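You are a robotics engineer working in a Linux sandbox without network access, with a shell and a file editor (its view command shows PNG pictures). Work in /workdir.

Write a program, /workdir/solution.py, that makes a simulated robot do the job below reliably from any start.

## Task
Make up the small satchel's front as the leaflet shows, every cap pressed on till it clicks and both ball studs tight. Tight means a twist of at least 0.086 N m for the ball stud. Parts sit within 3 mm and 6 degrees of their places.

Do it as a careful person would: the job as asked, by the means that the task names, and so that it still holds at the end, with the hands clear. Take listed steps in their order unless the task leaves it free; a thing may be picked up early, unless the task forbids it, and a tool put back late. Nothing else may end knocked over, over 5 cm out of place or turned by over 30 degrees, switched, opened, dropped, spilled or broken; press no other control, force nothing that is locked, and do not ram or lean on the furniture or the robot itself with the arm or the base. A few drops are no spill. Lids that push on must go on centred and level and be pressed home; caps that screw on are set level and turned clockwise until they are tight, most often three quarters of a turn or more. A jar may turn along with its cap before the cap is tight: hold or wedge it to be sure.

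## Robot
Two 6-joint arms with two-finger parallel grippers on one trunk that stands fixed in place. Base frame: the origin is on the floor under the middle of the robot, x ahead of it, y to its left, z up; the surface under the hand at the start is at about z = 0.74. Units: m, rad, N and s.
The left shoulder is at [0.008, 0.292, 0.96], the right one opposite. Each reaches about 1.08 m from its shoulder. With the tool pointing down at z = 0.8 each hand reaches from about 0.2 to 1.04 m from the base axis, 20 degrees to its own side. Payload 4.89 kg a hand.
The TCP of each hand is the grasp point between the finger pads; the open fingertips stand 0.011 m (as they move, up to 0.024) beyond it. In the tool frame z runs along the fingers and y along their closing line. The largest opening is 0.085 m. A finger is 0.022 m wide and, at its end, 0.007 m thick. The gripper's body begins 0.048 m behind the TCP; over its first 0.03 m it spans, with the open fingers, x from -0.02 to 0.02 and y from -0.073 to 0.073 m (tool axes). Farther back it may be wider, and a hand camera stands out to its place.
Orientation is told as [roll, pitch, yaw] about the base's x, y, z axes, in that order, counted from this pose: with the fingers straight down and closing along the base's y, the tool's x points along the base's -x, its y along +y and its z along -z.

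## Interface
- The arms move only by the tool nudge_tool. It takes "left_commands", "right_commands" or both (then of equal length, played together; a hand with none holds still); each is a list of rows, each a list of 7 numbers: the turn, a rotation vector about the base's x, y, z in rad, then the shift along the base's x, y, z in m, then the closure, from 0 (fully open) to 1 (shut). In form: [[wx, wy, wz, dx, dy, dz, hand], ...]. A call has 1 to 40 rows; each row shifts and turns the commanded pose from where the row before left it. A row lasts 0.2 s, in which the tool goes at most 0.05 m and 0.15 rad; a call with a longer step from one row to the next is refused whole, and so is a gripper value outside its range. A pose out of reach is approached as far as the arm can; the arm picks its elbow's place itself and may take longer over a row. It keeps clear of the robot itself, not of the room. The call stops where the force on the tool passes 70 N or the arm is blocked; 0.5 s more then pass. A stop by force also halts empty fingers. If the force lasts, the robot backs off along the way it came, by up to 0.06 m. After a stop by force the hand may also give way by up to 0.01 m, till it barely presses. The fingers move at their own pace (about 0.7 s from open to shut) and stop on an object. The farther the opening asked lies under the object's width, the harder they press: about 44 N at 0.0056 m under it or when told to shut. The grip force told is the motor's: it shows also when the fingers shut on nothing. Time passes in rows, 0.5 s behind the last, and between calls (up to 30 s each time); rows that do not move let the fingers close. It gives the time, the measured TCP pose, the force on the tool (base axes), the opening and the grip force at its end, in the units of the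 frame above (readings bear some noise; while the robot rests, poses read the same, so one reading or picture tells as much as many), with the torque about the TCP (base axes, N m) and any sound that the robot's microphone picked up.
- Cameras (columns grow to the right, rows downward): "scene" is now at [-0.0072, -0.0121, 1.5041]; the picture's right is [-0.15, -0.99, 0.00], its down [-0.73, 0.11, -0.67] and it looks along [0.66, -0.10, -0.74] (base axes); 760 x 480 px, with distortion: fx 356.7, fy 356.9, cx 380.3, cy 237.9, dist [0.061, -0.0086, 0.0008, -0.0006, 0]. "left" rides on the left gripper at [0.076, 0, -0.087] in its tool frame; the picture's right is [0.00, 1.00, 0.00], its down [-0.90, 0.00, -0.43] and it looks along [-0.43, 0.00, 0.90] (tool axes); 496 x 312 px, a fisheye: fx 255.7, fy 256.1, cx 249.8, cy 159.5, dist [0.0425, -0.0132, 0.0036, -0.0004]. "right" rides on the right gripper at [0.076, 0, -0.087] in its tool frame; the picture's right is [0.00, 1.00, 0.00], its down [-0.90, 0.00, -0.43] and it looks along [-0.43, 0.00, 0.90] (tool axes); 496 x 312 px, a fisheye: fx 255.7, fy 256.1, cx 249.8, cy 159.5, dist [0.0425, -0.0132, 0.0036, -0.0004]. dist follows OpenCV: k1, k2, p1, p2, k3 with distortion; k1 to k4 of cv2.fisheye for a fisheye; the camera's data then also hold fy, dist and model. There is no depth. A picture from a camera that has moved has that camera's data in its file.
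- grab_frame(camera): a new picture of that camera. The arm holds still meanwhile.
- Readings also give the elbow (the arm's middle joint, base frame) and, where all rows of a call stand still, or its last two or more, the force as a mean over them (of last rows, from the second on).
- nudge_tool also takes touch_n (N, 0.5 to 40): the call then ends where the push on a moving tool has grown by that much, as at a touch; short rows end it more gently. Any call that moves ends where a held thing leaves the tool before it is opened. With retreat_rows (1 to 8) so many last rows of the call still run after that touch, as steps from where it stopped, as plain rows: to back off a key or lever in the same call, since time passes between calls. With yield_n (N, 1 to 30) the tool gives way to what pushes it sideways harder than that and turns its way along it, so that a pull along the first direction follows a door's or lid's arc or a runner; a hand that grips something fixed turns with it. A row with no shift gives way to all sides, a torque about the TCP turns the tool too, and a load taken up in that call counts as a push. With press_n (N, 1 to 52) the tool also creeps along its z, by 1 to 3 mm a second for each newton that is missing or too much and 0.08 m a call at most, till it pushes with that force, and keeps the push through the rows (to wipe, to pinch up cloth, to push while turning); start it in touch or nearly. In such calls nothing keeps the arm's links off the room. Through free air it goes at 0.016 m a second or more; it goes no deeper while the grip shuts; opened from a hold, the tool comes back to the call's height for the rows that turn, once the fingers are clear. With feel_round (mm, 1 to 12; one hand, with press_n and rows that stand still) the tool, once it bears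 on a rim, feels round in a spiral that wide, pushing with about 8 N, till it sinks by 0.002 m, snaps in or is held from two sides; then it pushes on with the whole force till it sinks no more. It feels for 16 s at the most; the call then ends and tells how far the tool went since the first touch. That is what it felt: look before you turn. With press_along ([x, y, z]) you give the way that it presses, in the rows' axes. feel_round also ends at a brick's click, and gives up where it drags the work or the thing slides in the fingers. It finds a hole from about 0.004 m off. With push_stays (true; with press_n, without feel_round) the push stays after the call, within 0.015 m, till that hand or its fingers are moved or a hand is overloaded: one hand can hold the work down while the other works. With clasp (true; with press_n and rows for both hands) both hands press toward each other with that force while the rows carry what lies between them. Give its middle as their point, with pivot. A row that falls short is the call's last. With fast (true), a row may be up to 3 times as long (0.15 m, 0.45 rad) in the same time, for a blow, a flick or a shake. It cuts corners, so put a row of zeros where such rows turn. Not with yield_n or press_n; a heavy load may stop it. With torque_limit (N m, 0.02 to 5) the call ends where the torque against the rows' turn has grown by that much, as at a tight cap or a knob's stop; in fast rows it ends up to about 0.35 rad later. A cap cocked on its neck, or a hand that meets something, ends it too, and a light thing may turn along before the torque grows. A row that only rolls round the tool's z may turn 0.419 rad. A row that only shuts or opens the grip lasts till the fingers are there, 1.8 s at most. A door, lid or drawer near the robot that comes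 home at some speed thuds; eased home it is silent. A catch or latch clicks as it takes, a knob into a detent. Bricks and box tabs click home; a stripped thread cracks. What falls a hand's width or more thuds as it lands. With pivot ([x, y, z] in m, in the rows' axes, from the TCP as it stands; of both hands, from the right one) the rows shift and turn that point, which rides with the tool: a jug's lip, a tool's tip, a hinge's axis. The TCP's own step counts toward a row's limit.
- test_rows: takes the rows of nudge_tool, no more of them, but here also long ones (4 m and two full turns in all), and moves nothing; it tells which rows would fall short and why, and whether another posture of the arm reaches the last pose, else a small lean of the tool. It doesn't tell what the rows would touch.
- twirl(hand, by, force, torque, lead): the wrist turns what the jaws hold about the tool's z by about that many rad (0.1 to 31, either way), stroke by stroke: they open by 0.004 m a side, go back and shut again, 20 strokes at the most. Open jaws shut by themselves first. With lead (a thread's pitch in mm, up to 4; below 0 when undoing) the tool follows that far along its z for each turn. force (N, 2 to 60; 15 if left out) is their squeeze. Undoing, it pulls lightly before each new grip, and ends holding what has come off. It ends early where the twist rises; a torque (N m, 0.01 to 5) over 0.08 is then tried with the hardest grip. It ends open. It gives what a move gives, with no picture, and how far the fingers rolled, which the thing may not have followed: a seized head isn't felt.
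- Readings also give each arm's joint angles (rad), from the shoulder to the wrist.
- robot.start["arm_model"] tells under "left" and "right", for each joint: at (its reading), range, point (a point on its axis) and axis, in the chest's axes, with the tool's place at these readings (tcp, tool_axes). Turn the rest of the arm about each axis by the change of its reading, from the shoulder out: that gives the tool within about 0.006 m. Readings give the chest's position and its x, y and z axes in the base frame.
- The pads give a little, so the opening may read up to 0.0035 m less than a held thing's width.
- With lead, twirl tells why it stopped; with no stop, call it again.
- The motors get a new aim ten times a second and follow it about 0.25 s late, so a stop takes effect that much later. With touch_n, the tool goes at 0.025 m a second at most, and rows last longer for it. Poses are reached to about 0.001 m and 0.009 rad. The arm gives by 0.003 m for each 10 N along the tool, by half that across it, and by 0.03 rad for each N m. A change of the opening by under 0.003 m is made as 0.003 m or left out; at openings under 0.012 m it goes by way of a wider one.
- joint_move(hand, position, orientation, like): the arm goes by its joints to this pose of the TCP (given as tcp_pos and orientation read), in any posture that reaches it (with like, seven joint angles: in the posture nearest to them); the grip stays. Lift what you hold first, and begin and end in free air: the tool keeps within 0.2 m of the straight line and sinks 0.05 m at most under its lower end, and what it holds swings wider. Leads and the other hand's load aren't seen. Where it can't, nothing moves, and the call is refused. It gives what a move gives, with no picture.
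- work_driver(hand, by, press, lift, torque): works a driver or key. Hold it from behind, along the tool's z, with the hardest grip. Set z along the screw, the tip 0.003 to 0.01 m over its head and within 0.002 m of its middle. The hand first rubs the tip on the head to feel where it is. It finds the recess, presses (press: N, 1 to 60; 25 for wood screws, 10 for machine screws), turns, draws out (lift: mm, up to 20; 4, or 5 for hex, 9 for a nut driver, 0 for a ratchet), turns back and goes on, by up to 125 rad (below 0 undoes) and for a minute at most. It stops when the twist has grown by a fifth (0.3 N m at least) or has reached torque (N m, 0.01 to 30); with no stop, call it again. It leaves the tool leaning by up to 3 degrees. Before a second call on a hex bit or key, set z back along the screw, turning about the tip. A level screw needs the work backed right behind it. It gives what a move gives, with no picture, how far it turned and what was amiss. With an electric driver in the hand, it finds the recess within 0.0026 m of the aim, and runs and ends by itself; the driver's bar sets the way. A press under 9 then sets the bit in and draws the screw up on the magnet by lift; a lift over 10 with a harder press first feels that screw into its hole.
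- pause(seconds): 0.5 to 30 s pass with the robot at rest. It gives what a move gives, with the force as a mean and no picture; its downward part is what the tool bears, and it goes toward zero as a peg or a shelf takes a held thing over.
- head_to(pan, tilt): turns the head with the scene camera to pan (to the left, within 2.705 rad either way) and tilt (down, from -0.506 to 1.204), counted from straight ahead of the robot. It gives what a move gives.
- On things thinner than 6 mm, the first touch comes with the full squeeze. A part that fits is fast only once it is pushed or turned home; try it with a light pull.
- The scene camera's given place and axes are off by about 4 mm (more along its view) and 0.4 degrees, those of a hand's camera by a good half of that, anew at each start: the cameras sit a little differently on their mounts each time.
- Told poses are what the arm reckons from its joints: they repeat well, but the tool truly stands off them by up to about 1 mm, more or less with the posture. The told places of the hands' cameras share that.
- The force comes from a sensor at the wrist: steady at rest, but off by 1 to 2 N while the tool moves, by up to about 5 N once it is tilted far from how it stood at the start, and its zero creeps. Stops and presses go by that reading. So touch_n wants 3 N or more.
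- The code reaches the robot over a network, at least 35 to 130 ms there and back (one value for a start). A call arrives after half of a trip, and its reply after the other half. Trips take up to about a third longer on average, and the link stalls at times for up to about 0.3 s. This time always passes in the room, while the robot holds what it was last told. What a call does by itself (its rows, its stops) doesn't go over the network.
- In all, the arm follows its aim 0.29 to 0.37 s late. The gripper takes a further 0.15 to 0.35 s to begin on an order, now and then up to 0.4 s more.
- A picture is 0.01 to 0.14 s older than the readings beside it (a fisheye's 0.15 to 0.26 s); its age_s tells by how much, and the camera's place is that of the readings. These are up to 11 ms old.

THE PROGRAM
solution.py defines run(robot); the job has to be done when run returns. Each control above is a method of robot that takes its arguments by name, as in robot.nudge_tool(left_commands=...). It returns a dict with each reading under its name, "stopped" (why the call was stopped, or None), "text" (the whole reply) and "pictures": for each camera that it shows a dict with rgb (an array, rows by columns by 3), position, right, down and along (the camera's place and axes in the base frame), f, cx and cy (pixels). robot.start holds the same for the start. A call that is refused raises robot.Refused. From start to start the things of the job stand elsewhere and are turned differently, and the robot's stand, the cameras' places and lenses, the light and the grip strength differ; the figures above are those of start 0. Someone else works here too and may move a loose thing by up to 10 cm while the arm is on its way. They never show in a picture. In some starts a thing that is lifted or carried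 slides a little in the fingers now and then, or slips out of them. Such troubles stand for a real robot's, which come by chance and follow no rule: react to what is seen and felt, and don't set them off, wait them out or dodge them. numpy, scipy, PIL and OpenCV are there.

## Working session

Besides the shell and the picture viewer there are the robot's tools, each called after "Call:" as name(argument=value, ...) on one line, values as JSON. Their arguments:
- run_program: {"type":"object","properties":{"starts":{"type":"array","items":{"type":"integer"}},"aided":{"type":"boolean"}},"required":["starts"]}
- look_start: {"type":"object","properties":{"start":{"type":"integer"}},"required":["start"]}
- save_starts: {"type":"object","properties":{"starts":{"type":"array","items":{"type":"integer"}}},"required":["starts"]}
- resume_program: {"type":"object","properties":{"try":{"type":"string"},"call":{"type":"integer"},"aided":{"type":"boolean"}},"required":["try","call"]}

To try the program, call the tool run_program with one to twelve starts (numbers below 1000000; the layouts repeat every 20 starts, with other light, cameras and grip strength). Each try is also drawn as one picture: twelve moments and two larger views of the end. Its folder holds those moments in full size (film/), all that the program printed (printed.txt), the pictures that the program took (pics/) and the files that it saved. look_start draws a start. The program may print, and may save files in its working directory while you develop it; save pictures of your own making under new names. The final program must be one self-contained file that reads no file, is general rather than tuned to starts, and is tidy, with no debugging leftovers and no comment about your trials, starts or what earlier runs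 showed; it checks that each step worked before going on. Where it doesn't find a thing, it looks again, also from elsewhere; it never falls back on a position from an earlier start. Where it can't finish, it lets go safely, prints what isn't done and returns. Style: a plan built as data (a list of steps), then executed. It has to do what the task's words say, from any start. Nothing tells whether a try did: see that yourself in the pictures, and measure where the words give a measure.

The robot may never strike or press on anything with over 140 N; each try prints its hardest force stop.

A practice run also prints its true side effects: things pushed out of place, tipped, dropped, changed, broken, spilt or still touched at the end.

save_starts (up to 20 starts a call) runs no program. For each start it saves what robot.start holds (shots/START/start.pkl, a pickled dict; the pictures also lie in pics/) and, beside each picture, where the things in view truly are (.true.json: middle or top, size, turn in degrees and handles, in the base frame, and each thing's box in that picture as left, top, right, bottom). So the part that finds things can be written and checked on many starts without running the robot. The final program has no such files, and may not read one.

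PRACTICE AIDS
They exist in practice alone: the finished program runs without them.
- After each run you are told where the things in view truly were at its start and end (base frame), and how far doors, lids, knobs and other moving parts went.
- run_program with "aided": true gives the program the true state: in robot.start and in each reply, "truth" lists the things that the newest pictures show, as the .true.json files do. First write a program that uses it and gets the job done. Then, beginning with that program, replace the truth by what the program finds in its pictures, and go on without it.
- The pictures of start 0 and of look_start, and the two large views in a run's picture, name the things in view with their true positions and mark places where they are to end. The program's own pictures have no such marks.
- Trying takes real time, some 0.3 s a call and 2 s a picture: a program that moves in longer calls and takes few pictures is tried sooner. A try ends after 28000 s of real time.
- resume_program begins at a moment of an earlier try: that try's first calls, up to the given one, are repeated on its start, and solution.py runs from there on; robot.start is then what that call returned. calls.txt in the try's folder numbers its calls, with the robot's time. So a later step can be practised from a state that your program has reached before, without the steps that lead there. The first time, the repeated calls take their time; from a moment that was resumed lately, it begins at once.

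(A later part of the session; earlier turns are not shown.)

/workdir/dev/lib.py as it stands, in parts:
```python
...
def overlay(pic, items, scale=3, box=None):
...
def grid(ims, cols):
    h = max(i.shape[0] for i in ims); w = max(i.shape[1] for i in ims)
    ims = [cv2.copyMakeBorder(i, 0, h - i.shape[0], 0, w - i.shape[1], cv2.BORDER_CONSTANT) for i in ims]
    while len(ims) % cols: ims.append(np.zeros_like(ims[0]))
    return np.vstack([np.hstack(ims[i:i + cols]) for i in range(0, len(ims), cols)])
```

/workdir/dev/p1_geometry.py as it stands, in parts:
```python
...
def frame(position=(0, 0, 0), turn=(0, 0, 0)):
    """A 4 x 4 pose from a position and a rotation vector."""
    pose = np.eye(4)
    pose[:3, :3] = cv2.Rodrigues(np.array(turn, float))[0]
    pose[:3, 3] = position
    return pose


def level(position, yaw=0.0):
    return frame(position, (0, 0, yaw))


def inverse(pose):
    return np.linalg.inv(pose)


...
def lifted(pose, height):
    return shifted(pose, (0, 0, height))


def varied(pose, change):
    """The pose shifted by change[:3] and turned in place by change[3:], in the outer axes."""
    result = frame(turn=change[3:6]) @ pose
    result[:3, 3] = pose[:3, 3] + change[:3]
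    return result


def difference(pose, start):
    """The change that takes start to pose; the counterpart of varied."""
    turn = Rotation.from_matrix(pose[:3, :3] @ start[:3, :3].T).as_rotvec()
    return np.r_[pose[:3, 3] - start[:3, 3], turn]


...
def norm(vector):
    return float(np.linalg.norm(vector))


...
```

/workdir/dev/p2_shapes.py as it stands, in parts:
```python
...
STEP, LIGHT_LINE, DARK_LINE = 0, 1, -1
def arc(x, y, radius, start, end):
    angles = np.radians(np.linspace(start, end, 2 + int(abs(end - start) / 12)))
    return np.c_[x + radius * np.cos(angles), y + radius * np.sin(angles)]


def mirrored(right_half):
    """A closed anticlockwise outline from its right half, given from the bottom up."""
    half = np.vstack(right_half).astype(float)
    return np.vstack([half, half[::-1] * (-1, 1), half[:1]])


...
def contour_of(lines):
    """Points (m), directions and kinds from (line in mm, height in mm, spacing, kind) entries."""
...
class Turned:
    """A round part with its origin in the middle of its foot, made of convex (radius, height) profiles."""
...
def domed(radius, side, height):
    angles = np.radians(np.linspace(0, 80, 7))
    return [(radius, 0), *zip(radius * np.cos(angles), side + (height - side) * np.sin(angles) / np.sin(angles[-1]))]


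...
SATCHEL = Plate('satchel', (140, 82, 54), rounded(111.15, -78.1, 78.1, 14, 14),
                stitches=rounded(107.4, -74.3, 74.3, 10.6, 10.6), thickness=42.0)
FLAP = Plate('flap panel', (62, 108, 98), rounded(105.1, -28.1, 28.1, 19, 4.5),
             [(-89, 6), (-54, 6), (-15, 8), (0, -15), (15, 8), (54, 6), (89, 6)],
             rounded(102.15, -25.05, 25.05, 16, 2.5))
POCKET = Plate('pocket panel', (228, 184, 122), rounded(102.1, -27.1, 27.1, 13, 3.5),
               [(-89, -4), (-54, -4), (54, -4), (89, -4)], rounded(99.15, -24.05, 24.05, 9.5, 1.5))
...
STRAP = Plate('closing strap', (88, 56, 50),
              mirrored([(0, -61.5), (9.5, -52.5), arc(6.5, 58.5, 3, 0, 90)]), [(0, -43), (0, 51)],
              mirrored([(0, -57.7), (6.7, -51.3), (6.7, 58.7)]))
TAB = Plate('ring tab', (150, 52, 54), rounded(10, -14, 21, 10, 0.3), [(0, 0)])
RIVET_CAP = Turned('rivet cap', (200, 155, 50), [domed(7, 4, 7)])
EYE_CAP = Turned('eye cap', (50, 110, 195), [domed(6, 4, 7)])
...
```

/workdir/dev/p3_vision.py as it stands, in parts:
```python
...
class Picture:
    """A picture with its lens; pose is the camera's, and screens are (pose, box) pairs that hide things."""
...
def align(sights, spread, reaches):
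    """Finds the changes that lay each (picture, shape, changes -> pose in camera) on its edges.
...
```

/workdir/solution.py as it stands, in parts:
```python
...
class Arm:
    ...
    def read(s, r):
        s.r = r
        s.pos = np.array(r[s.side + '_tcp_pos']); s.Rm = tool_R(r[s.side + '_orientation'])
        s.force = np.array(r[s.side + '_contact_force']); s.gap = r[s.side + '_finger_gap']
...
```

View /workdir/pics/t.png

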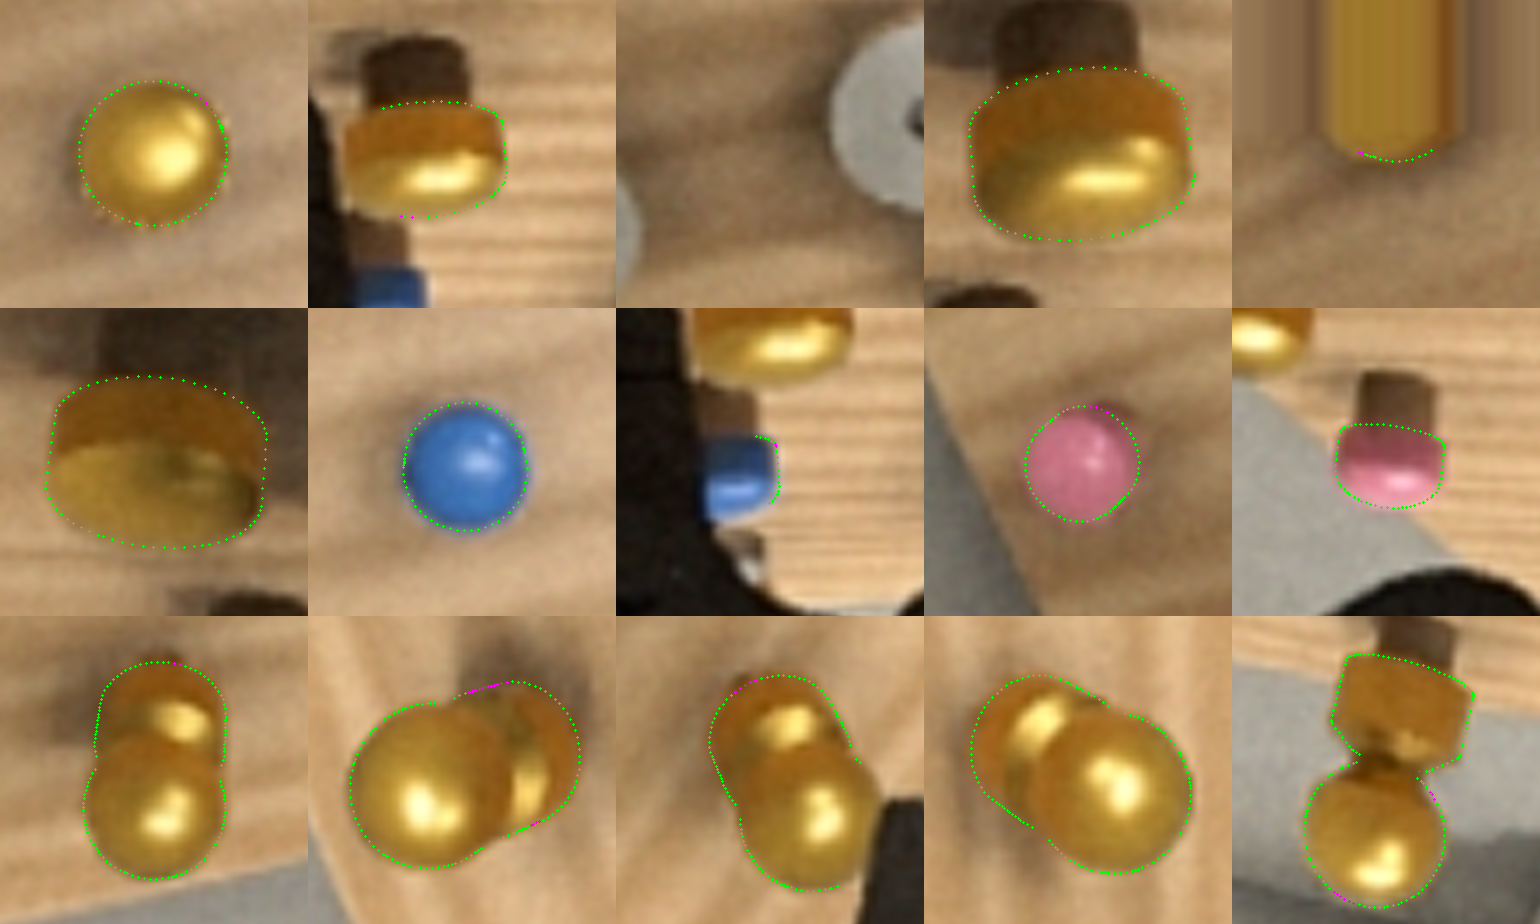

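```bash
cd /workdir
python3 - <<'EOF'
s=open('dev/p2_shapes.py').read()
i=s.index("RIVET_CAP =")
s=s[:i]+'''RIVET_CAP = Turned('rivet cap', (200, 155, 50), [domed(6.9, 4.2, 6.8)])
EYE_CAP = Turned('eye cap', (50, 110, 195), [domed(6.05, 4.3, 7.2)])
NOSE_CAP = Turned('nose cap', (215, 115, 140), [domed(6.05, 4.3, 7.2)])
CONCHO = Turned('silver concho', (175, 175, 170), [[(11.1, 0), (11.1, 4)]], bore=2.6)
STUD = Turned('ball stud', (200, 155, 50), [[(7.9, 0), (7.9, 7.2), (5, 9.5)], arc(0, 18.2, 8.25, -70, 80)])


# ---------------------------------------------------------------- the hand
# Its frame has the origin at the TCP, z up along the fingers and y along their closing line.

FULL_GAP = 0.085
FINGER_REACH = ([0.0, 12.3, 21.3, 29.3, 42.4, 55.3, 68.4, 85.1], [24.0, 24.1, 24.0, 23.6, 22.2, 20.0, 16.6, 10.8])
CAMERA_MOUNT = frame((-0.0757, 0, 0.087), (0, -np.radians(25.51), 0)) @ np.array(
    [[0, 1, 0, 0], [1, 0, 0, 0], [0, 0, -1, 0], [0, 0, 0, 1.0]])


def finger_reach(gap):
    """How far the fingertips stand beyond the TCP at this opening."""
    return float(np.interp(gap / MM, *FINGER_REACH)) * MM


class Pads:
    """The outlines of the wide open finger pads."""

    edges = contour_of([(line, 0, 0.6, STEP) for side in (-1, 1) for line in (
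        [(-9.3, side * 43.4, -10), (-9.3, side * 48.4, -10)],
        [(-6.5, side * 42.4, -10), (8, side * 42.4, -10)],
        [(10.1, side * 42.4, -8), (10.1, side * 42.4, 15)])])

    def contour(self, eye):
        return self.edges


def hand_boxes(gap):
    """Boxes in the hand's frame that hold the fingers and the gripper's body."""
    inner, tip = gap / 2 - 0.7 * MM, -finger_reach(gap)
    boxes = [[(-0.022, -0.075, 0.046), (0.022, 0.075, 0.12)]]
    for side in (-1, 1):
        for half, thickness, low, high in ((0.011, 0.009, tip, tip + 0.040), (0.010, 0.017, tip + 0.004, tip + 0.040),
                                           (0.019, 0.040, tip + 0.034, 0.050)):
            near, far = sorted((side * inner, side * (inner + thickness)))
            boxes.append([(-half, near, low), (half, far, high)])
    return np.array(boxes)
'''
s=s.replace("[(0, -43), (0, 51)],","[(0, -42), (0, 50)],").replace("mirrored([(0, -57.7), (6.7, -51.3), (6.7, 58.7)])","mirrored([(0, -57.8), (6.55, -51.4), (6.55, 58.7)])").replace("arc(6.5, 58.5, 3, 0, 90)","arc(5.5, 57.7, 4, 0, 90)").replace("(0, -61.5), (9.5, -52.5)","(0, -61.9), (9.5, -52.8)")
open('dev/p2_shapes.py','w').write(s)
EOF
cat > dev/p5_hand.py <<'EOF'


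# ---------------------------------------------------------------- moving a hand

class Trouble(Exception):
    """A step didn't go as it should."""


class Hand:
    """One arm. Its pose is reckoned in the frame that its own camera sees."""

    def __init__(self, robot, side):
        self.robot, self.side = robot, side
        self.mount, self.gains, self.offset = CAMERA_MOUNT, 1.0, np.zeros(3)
        self.note(robot.start)
        self.closure = 1 - min(self.gap / FULL_GAP, 1)

    def note(self, reply):
        self.reply = reply
        self.told = np.array(reply[f'{self.side}_tcp_pos'])
        self.pose = frame(self.told + self.offset,
                          Rotation.from_euler('xyz', reply[f'{self.side}_orientation']).as_rotvec())
        self.gap = reply[f'{self.side}_finger_gap']
        self.force = np.array(reply[f'{self.side}_contact_force'])
        self.moment = np.array(reply[f'{self.side}_moment'])
        return reply

    def rows(self, poses, step=0.04, turn=0.14):
        rows, start = [], self.pose
        for pose in poses:
            change = difference(pose, start)
            count = max(1, int(np.ceil(max(norm(change[:3]) / step, norm(change[3:]) / turn))))
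            rows += [[*(change[3:] / count).tolist(), *(change[:3] / count).tolist(), float(self.closure)]] * count
            start = pose
        return rows

    def still(self, count):
        return [[0.0] * 6 + [float(self.closure)]] * count

    def play(self, rows, **options):
        """Plays rows; gives the reason if they were stopped."""
        for first in range(0, len(rows), 40):
            reply = self.note(self.robot.nudge_tool(**{f'{self.side}_commands': rows[first:first + 40]}, **options))
            if reply['stopped']:
                return reply['stopped']
        return None

    def move(self, *poses, step=0.04, turn=0.14):
        stopped = self.play(self.rows(poses, step, turn) + self.still(1))
        if stopped:
            raise Trouble(f'the {self.side} arm was stopped: {stopped}')

    def settle(self, target, shift=0.25 * MM, turn=0.004):
        """Corrects the pose by way of small detours, since the arm ignores very small steps."""
        for _ in range(5):
            error = difference(target, self.pose)
            turned = max(abs(error[5]), norm(error[3:5]) / 2) > turn
            if not turned and norm(error[:2]) < shift and abs(error[2]) < 2.5 * shift:
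                return
            goal = target if turned else varied(self.pose, np.r_[error[:3], 0, 0, 0])
            self.move(varied(goal, np.array([0, 0, 0.003, 0, 0, 0.02 * turned])), goal)

    def set_gap(self, gap):
        self.closure = float(np.clip(1 - gap / FULL_GAP, 0, 1))
        self.play(self.still(2))

    def look(self):
        picture = Picture(self.robot.grab_frame(camera=self.side)['pictures'][self.side], self.gains)
        self.pose = picture.hand = picture.pose @ inverse(CAMERA_MOUNT)
        self.offset = self.pose[:3, 3] - self.told
        picture.pose = self.pose @ self.mount
        picture.screens = [(self.pose, box) for box in hand_boxes(self.gap)]
        return picture

    def calibrate(self, pictures, satchel):
        """Finds how the camera sits on the hand from views of the satchel and of the open fingers."""
        sights = [(picture, SATCHEL, lambda change, hand=picture.hand:
                   inverse(hand @ varied(CAMERA_MOUNT, change[:6])) @ varied(satchel, change[6:]))
                  for picture in pictures]
        sights += [(picture, Pads(), lambda change: inverse(varied(CAMERA_MOUNT, change[:6]))) for picture in pictures]
        spread = np.array([3, 3, 3, 6, 6, 6, 6, 6, 3, 0, 0, 40]) * MM
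        change, _, shares = align(sights, spread, (12, 9, 6, 4, 2.5, 1.5, 1.5))
        self.mount = varied(CAMERA_MOUNT, change[:6])
        for picture in pictures:
            picture.pose = picture.hand @ self.mount
        return Fit(varied(satchel, change[6:]), min(shares))


def viewpoint(point, height, yaw, ahead=0.0):
    """A hand pose with the TCP this high over the point, drawn back so that the point lies ahead of it."""
    return level(point, yaw) @ frame((-ahead, 0, height))
EOF
cat > dev/x_common.py <<'EOF'

import pickle
np.set_printoptions(precision=2, suppress=True, linewidth=200)
SHOTS = {}
def keep(name, pic, items=()):
    SHOTS[name] = dict(rgb=(pic.rgb * 255).round().astype(np.uint8), pose=pic.pose, hand=pic.hand, screens=pic.screens, items=[(s.name, T) for s, T in items])
    pickle.dump(SHOTS, open('shots.pkl', 'wb'))
def truth(robot, name):
    T = robot.start['truth']; T = T['things'] if isinstance(T, dict) else T
    return [t for t in T if t['name'] == name]
def extra(h):
    return [l for l in h.reply['text'].split('\n') if not l.startswith(('left', 'right', 'chest', 'head', 'time'))]
def show(tag, h, ref=None):
    d = '' if ref is None else difference(h.pose, ref) * 1e3
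    print(tag, d, 'F', h.force, 'M', h.moment, 'gap %.1f' % (h.gap * 1e3), 'grip', h.reply[h.side + '_grasp_force'], extra(h))
EOF
cat > dev/x1.py <<'EOF'

def calib(h, sat):
    pics = []
    for yaw in (0, 0.9, -0.9):
        h.move(viewpoint(sat[:3, 3], 0.10, yaw, -0.01)); pics.append(h.look())
    f = h.calibrate(pics, sat); print(h.side, 'mount', difference(h.mount, CAMERA_MOUNT) * 1e3, f.share, f.pose[:3, 3] * 1e3)
    return f.pose
def pick(h, shape, T, grasp, width, name):
    h.closure = 1 - min(1, (width + 0.014) / FULL_GAP)
    G = T @ grasp
    h.move(lifted(h.pose, 0.03), lifted(G, 0.08), lifted(G, 0.04) @ frame((0.03, 0, 0)))
    p1 = h.look(); h.move(lifted(G, 0.015)); p2 = h.look()
    f = fit(shape, T, [p1, p2], [3, 3, 2, 0, 0, 30 if isinstance(shape, Plate) else 0]); print(name, 'seen', difference(f.pose, T) * 1e3, f.share)
    T = f.pose; G = T @ grasp; keep(name + '_pre', p2, [(shape, T)])
    h.move(lifted(G, 0.008)); h.settle(lifted(G, 0.008)); h.move(G, step=0.004); show('down', h, G)
    h.set_gap(width - 0.004); show('shut', h, G)
    p = h.look(); f = fit(shape, T, [p], [2, 2, 0.2, 2, 2, 30 if isinstance(shape, Plate) else 0]); print('  gripped', difference(inverse(h.pose) @ f.pose, inverse(grasp)) * 1e3, f.share)
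    held = inverse(h.pose) @ f.pose; keep(name + '_grip', p, [(shape, f.pose)])
    h.move(lifted(G, 0.01), lifted(G, 0.07), step=0.02); show('up', h)
    return held
def hover(h, shape, held, sat, seat, height, name):
    goal = lifted(sat @ seat @ inverse(held), height)
    h.move(lifted(goal, 0.03), goal); p = h.look()
    f = fit(shape, h.pose @ held, [p], [2, 2, 2, 10, 10, 20] if isinstance(shape, Plate) else [2, 2, .3, 0, 0, 0])
    print('  held', difference(inverse(h.pose) @ f.pose, held) * 1e3, f.doubt * 1e3, f.share)
    held = inverse(h.pose) @ f.pose
    p.screens.append((f.pose, shape.box + [[-MM], [MM]]))
    s = fit(SATCHEL, sat, [p], [2, 2, 1, 0, 0, 10], (3, 2, 1.5)); print('  sat', difference(s.pose, sat) * 1e3, s.doubt * 1e3, s.share)
    p.screens.pop(); keep(name + '_hover', p, [(shape, f.pose), (SATCHEL, s.pose)])
    goal = s.pose @ seat @ inverse(held)
    h.settle(lifted(goal, height)); show('aligned', h, goal)
    return goal
def run(robot):
    L, R = Hand(robot, 'left'), Hand(robot, 'right')
    t = truth(robot, 'small satchel')[0]
    sat0 = level((*t['centre'][:2], 0.7815), np.radians(t['yaw'])) @ frame((0, -0.017, 0))
    sat = calib(L, sat0)
    for shape, seat, width in ((FLAP, (0, 0.0421, 0.004), 0.056), (POCKET, (0, -0.0401, 0.004), 0.054)):
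        t = truth(robot, shape.name)[0]
        T = level((*t['centre'][:2], 0.761), np.radians(t['yaw']))
        held = pick(L, shape, T, frame((0, 0, finger_reach(width) - 0.0065)), width, shape.name)
        goal = hover(L, shape, held, sat, frame(seat), 0.02, shape.name)
        L.play(L.rows([goal], 0.002), touch_n=4); show('touch', L, goal)
        keep(shape.name + '_down', L.look())
        L.set_gap(width + 0.008); show('open', L, goal)
        L.move(lifted(goal, 0.05), step=0.015); p = L.look()
        f = fit(shape, sat @ frame(seat), [p], [2, 2, 2, 20, 20, 20]); print('  placed', difference(inverse(sat) @ f.pose, frame(seat)) * 1e3, f.share); keep(shape.name + '_done', p, [(shape, f.pose)])
    L.move(level((0.45, 0.35, 1.0)))
    sat = calib(R, sat0)
    for i, x in enumerate((-0.0892, 0.0892)):
        t = truth(robot, 'rivet cap')[i]
        held = pick(R, RIVET_CAP, level((*t['centre'][:2], 0.755)), frame((0, 0, finger_reach(0.014) + 0.0005)), 0.0138, f'cap{i}')
        goal = hover(R, RIVET_CAP, held, sat, level((x, -0.0441, 0.004), np.pi / 2), 0.010, f'cap{i}')
        for k in range(11):
            R.move(lifted(R.pose, -0.0012)) if k == 0 else R.play([[0, 0, 0, 0, 0, -0.0012, R.closure]] + R.still(2))
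            show(f' step{k}', R, goal)
            if R.force[2] > 35: break
        keep(f'cap{i}_down', R.look())
        R.set_gap(0.022); R.move(lifted(goal, 0.03), step=0.015); keep(f'cap{i}_done', R.look())
EOF
cat dev/p[0-9]_*.py dev/x_common.py dev/x1.py > solution.py
```

```text
(no output)
```

Call:
run_program(starts=[0], aided=true)

```text
start 0: the program ran to its end; ended at 163 s after 126 calls; force stops 0; side effects: none; picture: runs/007_start0/film.png
truly, at the start (base frame, m): small satchel middle [0.715, -0.137, 0.77], turned -87.0 degrees; pocket panel middle [0.569, 0.182, 0.759], turned -104.0 degrees; flap panel middle [0.656, 0.16, 0.759], turned -104.0 degrees; cat badge middle [0.756, 0.134, 0.759], turned -104.0 degrees; closing strap middle [0.632, -0.363, 0.759], turned -73.0 degrees; ring tab middle [0.777, 0.209, 0.759], turned -104.0 degrees; silver concho middle [0.703, -0.443, 0.757], turned -73.0 degrees; closing strap middle [0.647, -0.41, 0.759], turned -73.0 degrees; ring tab middle [0.739, 0.058, 0.759], turned -104.0 degrees; silver concho middle [0.716, -0.486, 0.757], turned -73.0 degrees; ball stud middle [0.73, -0.428, 0.756], turned -52.0 degrees; ball stud middle [0.759, -0.472, 0.768], turned -73.0 degrees; rivet cap middle [0.574, -0.483, 0.758], turned -73.0 degrees; rivet cap middle [0.587, -0.526, 0.758], turned -73.0 degrees; rivet cap middle [0.601, -0.569, 0.758], turned -73.0 degrees; rivet cap middle [0.617, -0.47, 0.758], turned -73.0 degrees
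truly, at the end (base frame, m): small satchel middle [0.715, -0.137, 0.77], turned -87.0 degrees; pocket panel middle [0.659, -0.141, 0.784], turned -87.0 degrees; flap panel middle [0.739, -0.135, 0.784], turned -87.0 degrees; cat badge middle [0.756, 0.134, 0.759], turned -104.0 degrees; closing strap middle [0.632, -0.363, 0.759], turned -73.0 degrees; ring tab middle [0.777, 0.209, 0.759], turned -104.0 degrees; silver concho middle [0.703, -0.443, 0.757], turned -73.0 degrees; closing strap middle [0.647, -0.41, 0.759], turned -73.0 degrees; ring tab middle [0.739, 0.058, 0.759], turned -104.0 degrees; silver concho middle [0.716, -0.486, 0.757], turned -73.0 degrees; ball stud middle [0.73, -0.428, 0.756], turned -52.0 degrees; ball stud middle [0.759, -0.472, 0.768], turned -73.0 degrees; rivet cap middle [0.65, -0.051, 0.791], turned -69.0 degrees; rivet cap middle [0.658, -0.229, 0.791], turned -69.0 degrees; rivet cap middle [0.601, -0.569, 0.758], turned -73.0 degrees; rivet cap middle [0.617, -0.47, 0.758], turned -73.0 degrees
-0.2   2.87 -1.37  1.2  -2.01] F [0.6 0.7 0.7] M [0.01 0.01 0.01] gap 14.1 grip 21.5 []
 step6 [-0.12 -0.1   1.67 -1.37  1.2  -2.01] F [0.4 0.2 0.3] M [0.02 0.   0.01] gap 14.1 grip 22.2 []
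 step7 [-0.02 -0.1   1.47 -1.37  1.2  -2.01] F [-0.4 -0.3  2.5] M [ 0.06 -0.07  0.  ] gap 14.1 grip 21.6 []
 step8 [ 0.18 -0.1   1.37 -1.28 -0.8  -2.01] F [-0.1 -0.6  5.1] M [ 0.06 -0.08  0.02] gap 14.1 grip 21.9 []
 step9 [-0.22  0.1   1.27 -1.28 -0.8  -2.01] F [-0.3  0.   6.9] M [0.12 0.12 0.01] gap 14.1 grip 22.1 []
 step10 [ 0.48 -0.    1.07 -3.13 -3.89 -2.02] F [ 0.5 -0.3  8.9] M [-0.05 -0.11  0.  ] gap 14.1 grip 21.5 []
cap1 seen [ 1.42  0.22  0.71  0.   -0.   -0.  ] 0.7633402113897594
down [ 0.04  0.81 -0.47 -0.01 -5.   -4.  ] F [ 0.1  0.3 -0.1] M [-0.02  0.    0.  ] gap 27.6 grip 0.0 []
shut [-0.06  0.81 -0.37 -0.01 -5.   -4.  ] F [0.1 0.3 0. ] M [-0.03  0.    0.  ] gap 14.1 grip 20.6 []
  gripped [ 0.3   0.04  0.44 -0.9   3.61  4.21] 0.6986770026437729
up  F [-0.7 -0.1 -0.1] M [ 0.02 -0.11 -0.01] gap 14.1 grip 21.3 []
  held [-0.08 -0.04  0.06  0.   -0.   -0.  ] [0.23 0.12 0.29 0.   0.   0.  ] 0.6990972369571157
  sat [-0.22 -0.16  0.4  -0.    0.   -0.34] [0.08 0.09 0.19 0.   0.   0.69] 0.6625287748895853
aligned [-0.08  0.16 10.21  1.39 -7.35 -1.21] F [0.  0.5 0. ] M [-0.05 -0.01  0.  ] gap 14.1 grip 21.1 []
 step0 [-0.28  0.26  8.71  1.39 -7.35 -1.21] F [-0.2  0.1  0.1] M [-0.01 -0.03  0.  ] gap 14.1 grip 20.5 []
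 step1 [-0.28  0.36  7.71  1.39 -7.35 -1.21] F [0.2 0.  0. ] M [ 0.    0.   -0.01] gap 14.1 grip 21.1 []
 step2 [-0.38  0.46  6.21  1.39 -7.35 -1.21] F [-0.4  0.4  0.5] M [-0.05 -0.05  0.  ] gap 14.1 grip 21.0 []
 step3 [-0.18  0.26  5.11  1.39 -7.35 -1.21] F [0.4 0.2 0.5] M [-0.01  0.06  0.  ] gap 14.1 grip 21.1 []
 step4 [-0.38  0.26  4.01  1.39 -7.35 -1.21] F [-0.2  0.6 -0.1] M [-0.07 -0.06  0.01] gap 14.1 grip 21.0 []
 step5 [-0.18  0.06  2.51  1.39 -7.35 -1.21] F [ 0.5 -0.3  0.6] M [-0.04 -0.09  0.  ] gap 14.1 grip 21.3 []
 step6 [-0.08  0.36  1.11  1.39 -7.35 -1.21] F [0.6 0.  0.3] M [-0.02 -0.01  0.  ] gap 14.1 grip 20.5 []
 step7 [ 0.02  0.36  0.81  1.39 -7.35 -1.21] F [0.9 0.5 2. ] M [-0.06  0.05  0.  ] gap 14.1 grip 21.5 []
 step8 [ 0.12  0.36  0.61  1.39 -7.35 -1.21] F [-0.1  0.3  5. ] M [-0.06  0.02  0.  ] gap 14.1 grip 20.6 []
 step9 [ 0.22  0.26  0.81  1.15 -1.35 -2.21] F [-0.6  0.2  8.1] M [-0.08  0.01  0.01] gap 14.1 grip 21.7 []
 step10 [ 0.12  0.36  0.71  1.31 -5.35 -1.21] F [0.8 0.3 9.3] M [-0.12  0.02  0.02] gap 14.1 grip 20.9 []
```

```bash
cd /workdir && cat $(ls -d runs/* | tail -1)/printed.txt
```

```text
left mount [-1.1   1.39 -0.68 -0.01 -3.19  2.85] 0.7401550063762251 [ 697.66 -138.45  781.42]
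flap panel seen [ 0.57 -0.46 -0.24  0.   -0.   -7.28] 0.8231377109054316
down [ 0.56  0.07 -0.12 -0.    0.   -1.57] F [-0.2  0.   0.9] M [ 0.   -0.01  0.01] gap 70.5 grip 0.0 []
shut [ 0.56  0.07 -0.02 -0.    0.   -1.57] F [-0.1 -0.1  1.1] M [ 0.02 -0.02  0.01] gap 56.0 grip 25.2 []
  gripped [ 0.47  0.01  0.23  1.07  0.22 -1.37] 0.8051387001624001
up  F [-0.8  0.2 -1. ] M [-0.04 -0.11 -0.02] gap 56.0 grip 25.9 []
  held [-0.65 -0.01  0.16  2.35 -1.5   0.14] [0.05 0.1  0.09 1.71 7.31 0.5 ] 0.7272743952594001
  sat [ 0.11 -0.06  0.43  0.   -0.   -0.09] [0.09 0.13 0.07 0.   0.   1.34] 0.8696028887542456
aligned [ 0.51 -0.26 20.06 -1.21 -1.48 -0.94] F [ 0.3  0.  -0.3] M [0.01 0.05 0.  ] gap 56.0 grip 25.5 []
touch [ 0.01 -0.06  3.16 -1.21 -1.48 -0.94] F [-0.3  0.1  1. ] M [ 0.   -0.05  0.  ] gap 56.0 grip 25.2 ["stopped in row 11 (left hand): the force on the tool changed by as much as was asked; the commanded pose now lies on the row's line, as far along as the tool got"]
open [-0.4  -0.19  2.96 -1.21 -1.48 -0.94] F [0.  0.3 0.5] M [-0.03  0.    0.01] gap 64.4 grip 0.1 []
  placed [ 0.36 -0.17  0.53  2.25  1.27 -0.83] 0.7643250913201808
pocket panel seen [ 0.31 -0.1  -0.76  0.    0.   -7.66] 0.5191950929028666
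down [ 0.12 -0.45  0.21 -1.75 -6.78 -1.2 ] F [-0.1  0.3  0.8] M [-0.04 -0.01  0.  ] gap 68.4 grip 0.0 []
shut [ 0.12 -0.45  0.31 -1.75 -6.78 -1.2 ] F [0.1 0.2 0.8] M [-0.01  0.02  0.02] gap 54.0 grip 20.4 []
  gripped [-0.42 -0.05 -0.1  -6.06 -0.71 -0.15] 0.5163838783784155
up  F [-0.5  0.3 -0.3] M [-0.04 -0.06 -0.01] gap 54.0 grip 20.6 []
  held [-0.63 -0.04  0.46 -1.56  1.2   0.4 ] [0.06 0.13 0.1  1.9  8.52 0.59] 0.5926455755244278
  sat [ 0.23 -0.26  0.43 -0.   -0.    0.62] [0.05 0.13 0.07 0.   0.   0.87] 0.8546591072719805
aligned [-0.22  0.27 19.89 -1.54  0.55 -0.18] F [-0.6 -0.1  0.4] M [ 0.02 -0.08  0.  ] gap 54.0 grip 20.9 []
touch [-0.62 -0.03  2.89 -1.63  2.54 -0.18] F [-0.1  0.   1.4] M [-0.01  0.04  0.01] gap 54.0 grip 20.9 ["stopped in row 10 (left hand): the force on the tool changed by as much as was asked; the commanded pose now lies on the row's line, as far along as the tool got"]
open [-0.33  0.06  3.2  -1.63  2.54 -0.18] F [0.  0.1 0.4] M [-0.02  0.    0.  ] gap 61.9 grip 0.1 []
  placed [ 0.45 -0.45  0.58  9.03  3.11  0.39] 0.5521123155567328
right mount [ 1.79  1.61 -1.81  2.99 -0.05 -2.15] 0.6578956360008764 [ 698.89 -137.59  782.78]
cap0 seen [ 1.08  0.43  0.59 -0.   -0.   -0.  ] 0.7506293632667265
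down [ 0.24 -0.08 -0.38  5.   -1.99  3.  ] F [-0.1  0.1  0.1] M [ 0.01 -0.02  0.01] gap 27.6 grip 0.0 []
shut [ 0.24 -0.08 -0.38  5.   -1.99  3.  ] F [0.3 0.1 0.3] M [0.01 0.04 0.01] gap 14.1 grip 20.9 []
  gripped [-0.27 -0.11  0.49 -6.32  1.26 -3.48] 0.5976877540792432
up  F [ 0.   0.2 -0.6] M [0.   0.   0.01] gap 14.1 grip 21.3 []
  held [-0.18  0.    0.03 -0.   -0.   -0.  ] [0.22 0.13 0.29 0.   0.   0.  ] 0.7313061293771772
  sat [ 0.24 -0.61 -0.28  0.   -0.    0.77] [0.07 0.09 0.16 0.   0.   0.71] 0.6936702427375191
aligned [-0.02 -0.2  10.57 -1.37  1.2  -2.01] F [-0.1  0.7 -0.6] M [-0.09 -0.02  0.  ] gap 14.1 grip 21.2 []
 step0 [-0.12 -0.3   9.17 -1.37  1.2  -2.01] F [0.8 0.4 0.1] M [-0.05  0.11  0.01] gap 14.1 grip 21.2 []
 step1 [-0.12 -0.3   7.67 -1.37  1.2  -2.01] F [-0.1 -0.1  0.3] M [ 0.04 -0.02  0.02] gap 14.1 grip 21.9 []
 step2 [-0.12 -0.5   6.37 -1.37  1.2  -2.01] F [ 0.3 -0.2 -0.1] M [0.05 0.03 0.  ] gap 14.1 grip 21.9 []
 step3 [-0.22 -0.5   5.37 -1.37  1.2  -2.01] F [ 0.  -0.1  0.4] M [0.03 0.   0.  ] gap 14.1 grip 21.5 []
 step4 [-0.12 -0.4   4.47 -1.37  1.2  -2.01] F [ 0.3 -0.3  0.4] M [0.06 0.04 0.  ] gap 14.1 grip 21.7 []
 step5 [-0.12 -0.2   2.87 -1.37  1.2  -2.01] F [0.6 0.7 0.7] M [0.01 0.01 0.01] gap 14.1 grip 21.5 []
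 step6 [-0.12 -0.1   1.67 -1.37  1.2  -2.01] F [0.4 0.2 0.3] M [0.02 0.   0.01] gap 14.1 grip 22.2 []
 step7 [-0.02 -0.1   1.47 -1.37  1.2  -2.01] F [-0.4 -0.3  2.5] M [ 0.06 -0.07  0.  ] gap 14.1 grip 21.6 []
 step8 [ 0.18 -0.1   1.37 -1.28 -0.8  -2.01] F [-0.1 -0.6  5.1] M [ 0.06 -0.08  0.02] gap 14.1 grip 21.9 []
 step9 [-0.22  0.1   1.27 -1.28 -0.8  -2.01] F [-0.3  0.   6.9] M [0.12 0.12 0.01] gap 14.1 grip 22.1 []
 step10 [ 0.48 -0.    1.07 -3.13 -3.89 -2.02] F [ 0.5 -0.3  8.9] M [-0.05 -0.11  0.  ] gap 14.1 grip 21.5 []
cap1 seen [ 1.42  0.22  0.71  0.   -0.   -0.  ] 0.7633402113897594
down [ 0.04  0.81 -0.47 -0.01 -5.   -4.  ] F [ 0.1  0.3 -0.1] M [-0.02  0.    0.  ] gap 27.6 grip 0.0 []
shut [-0.06  0.81 -0.37 -0.01 -5.   -4.  ] F [0.1 0.3 0. ] M [-0.03  0.    0.  ] gap 14.1 grip 20.6 []
  gripped [ 0.3   0.04  0.44 -0.9   3.61  4.21] 0.6986770026437729
up  F [-0.7 -0.1 -0.1] M [ 0.02 -0.11 -0.01] gap 14.1 grip 21.3 []
  held [-0.08 -0.04  0.06  0.   -0.   -0.  ] [0.23 0.12 0.29 0.   0.   0.  ] 0.6990972369571157
  sat [-0.22 -0.16  0.4  -0.    0.   -0.34] [0.08 0.09 0.19 0.   0.   0.69] 0.6625287748895853
aligned [-0.08  0.16 10.21  1.39 -7.35 -1.21] F [0.  0.5 0. ] M [-0.05 -0.01  0.  ] gap 14.1 grip 21.1 []
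 step0 [-0.28  0.26  8.71  1.39 -7.35 -1.21] F [-0.2  0.1  0.1] M [-0.01 -0.03  0.  ] gap 14.1 grip 20.5 []
 step1 [-0.28  0.36  7.71  1.39 -7.35 -1.21] F [0.2 0.  0. ] M [ 0.    0.   -0.01] gap 14.1 grip 21.1 []
 step2 [-0.38  0.46  6.21  1.39 -7.35 -1.21] F [-0.4  0.4  0.5] M [-0.05 -0.05  0.  ] gap 14.1 grip 21.0 []
 step3 [-0.18  0.26  5.11  1.39 -7.35 -1.21] F [0.4 0.2 0.5] M [-0.01  0.06  0.  ] gap 14.1 grip 21.1 []
 step4 [-0.38  0.26  4.01  1.39 -7.35 -1.21] F [-0.2  0.6 -0.1] M [-0.07 -0.06  0.01] gap 14.1 grip 21.0 []
 step5 [-0.18  0.06  2.51  1.39 -7.35 -1.21] F [ 0.5 -0.3  0.6] M [-0.04 -0.09  0.  ] gap 14.1 grip 21.3 []
 step6 [-0.08  0.36  1.11  1.39 -7.35 -1.21] F [0.6 0.  0.3] M [-0.02 -0.01  0.  ] gap 14.1 grip 20.5 []
 step7 [ 0.02  0.36  0.81  1.39 -7.35 -1.21] F [0.9 0.5 2. ] M [-0.06  0.05  0.  ] gap 14.1 grip 21.5 []
 step8 [ 0.12  0.36  0.61  1.39 -7.35 -1.21] F [-0.1  0.3  5. ] M [-0.06  0.02  0.  ] gap 14.1 grip 20.6 []
 step9 [ 0.22  0.26  0.81  1.15 -1.35 -2.21] F [-0.6  0.2  8.1] M [-0.08  0.01  0.01] gap 14.1 grip 21.7 []
 step10 [ 0.12  0.36  0.71  1.31 -5.35 -1.21] F [0.8 0.3 9.3] M [-0.12  0.02  0.02] gap 14.1 grip 20.9 []
```

```bash
cd /workdir; ls; ls dev runs; wc -l dev/*.py
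```

```text
dev
pics
runs
shots
solution.py
start0
dev:
ba0.py
base.py
cal1.py
cal2.py
cal3.py
cal4.py
e1.py
e2.py
e3.py
e4.py
lib.py
mountL.pkl
mountR.pkl
mounts.pkl
p1_geometry.py
p2_shapes.py
p3_vision.py
p5_hand.py
x1.py
x_common.py

runs:
002_start2
003_start0
004_start0
005_start0
006_start0
007_start0
   63 dev/ba0.py
   81 dev/base.py
   24 dev/cal1.py
   60 dev/cal2.py
   41 dev/cal3.py
   48 dev/cal4.py
   19 dev/e1.py
   44 dev/e2.py
   38 dev/e3.py
   28 dev/e4.py
   22 dev/lib.py
   71 dev/p1_geometry.py
  177 dev/p2_shapes.py
  136 dev/p3_vision.py
   91 dev/p5_hand.py
   59 dev/x1.py
   15 dev/x_common.py
 1017 total
```

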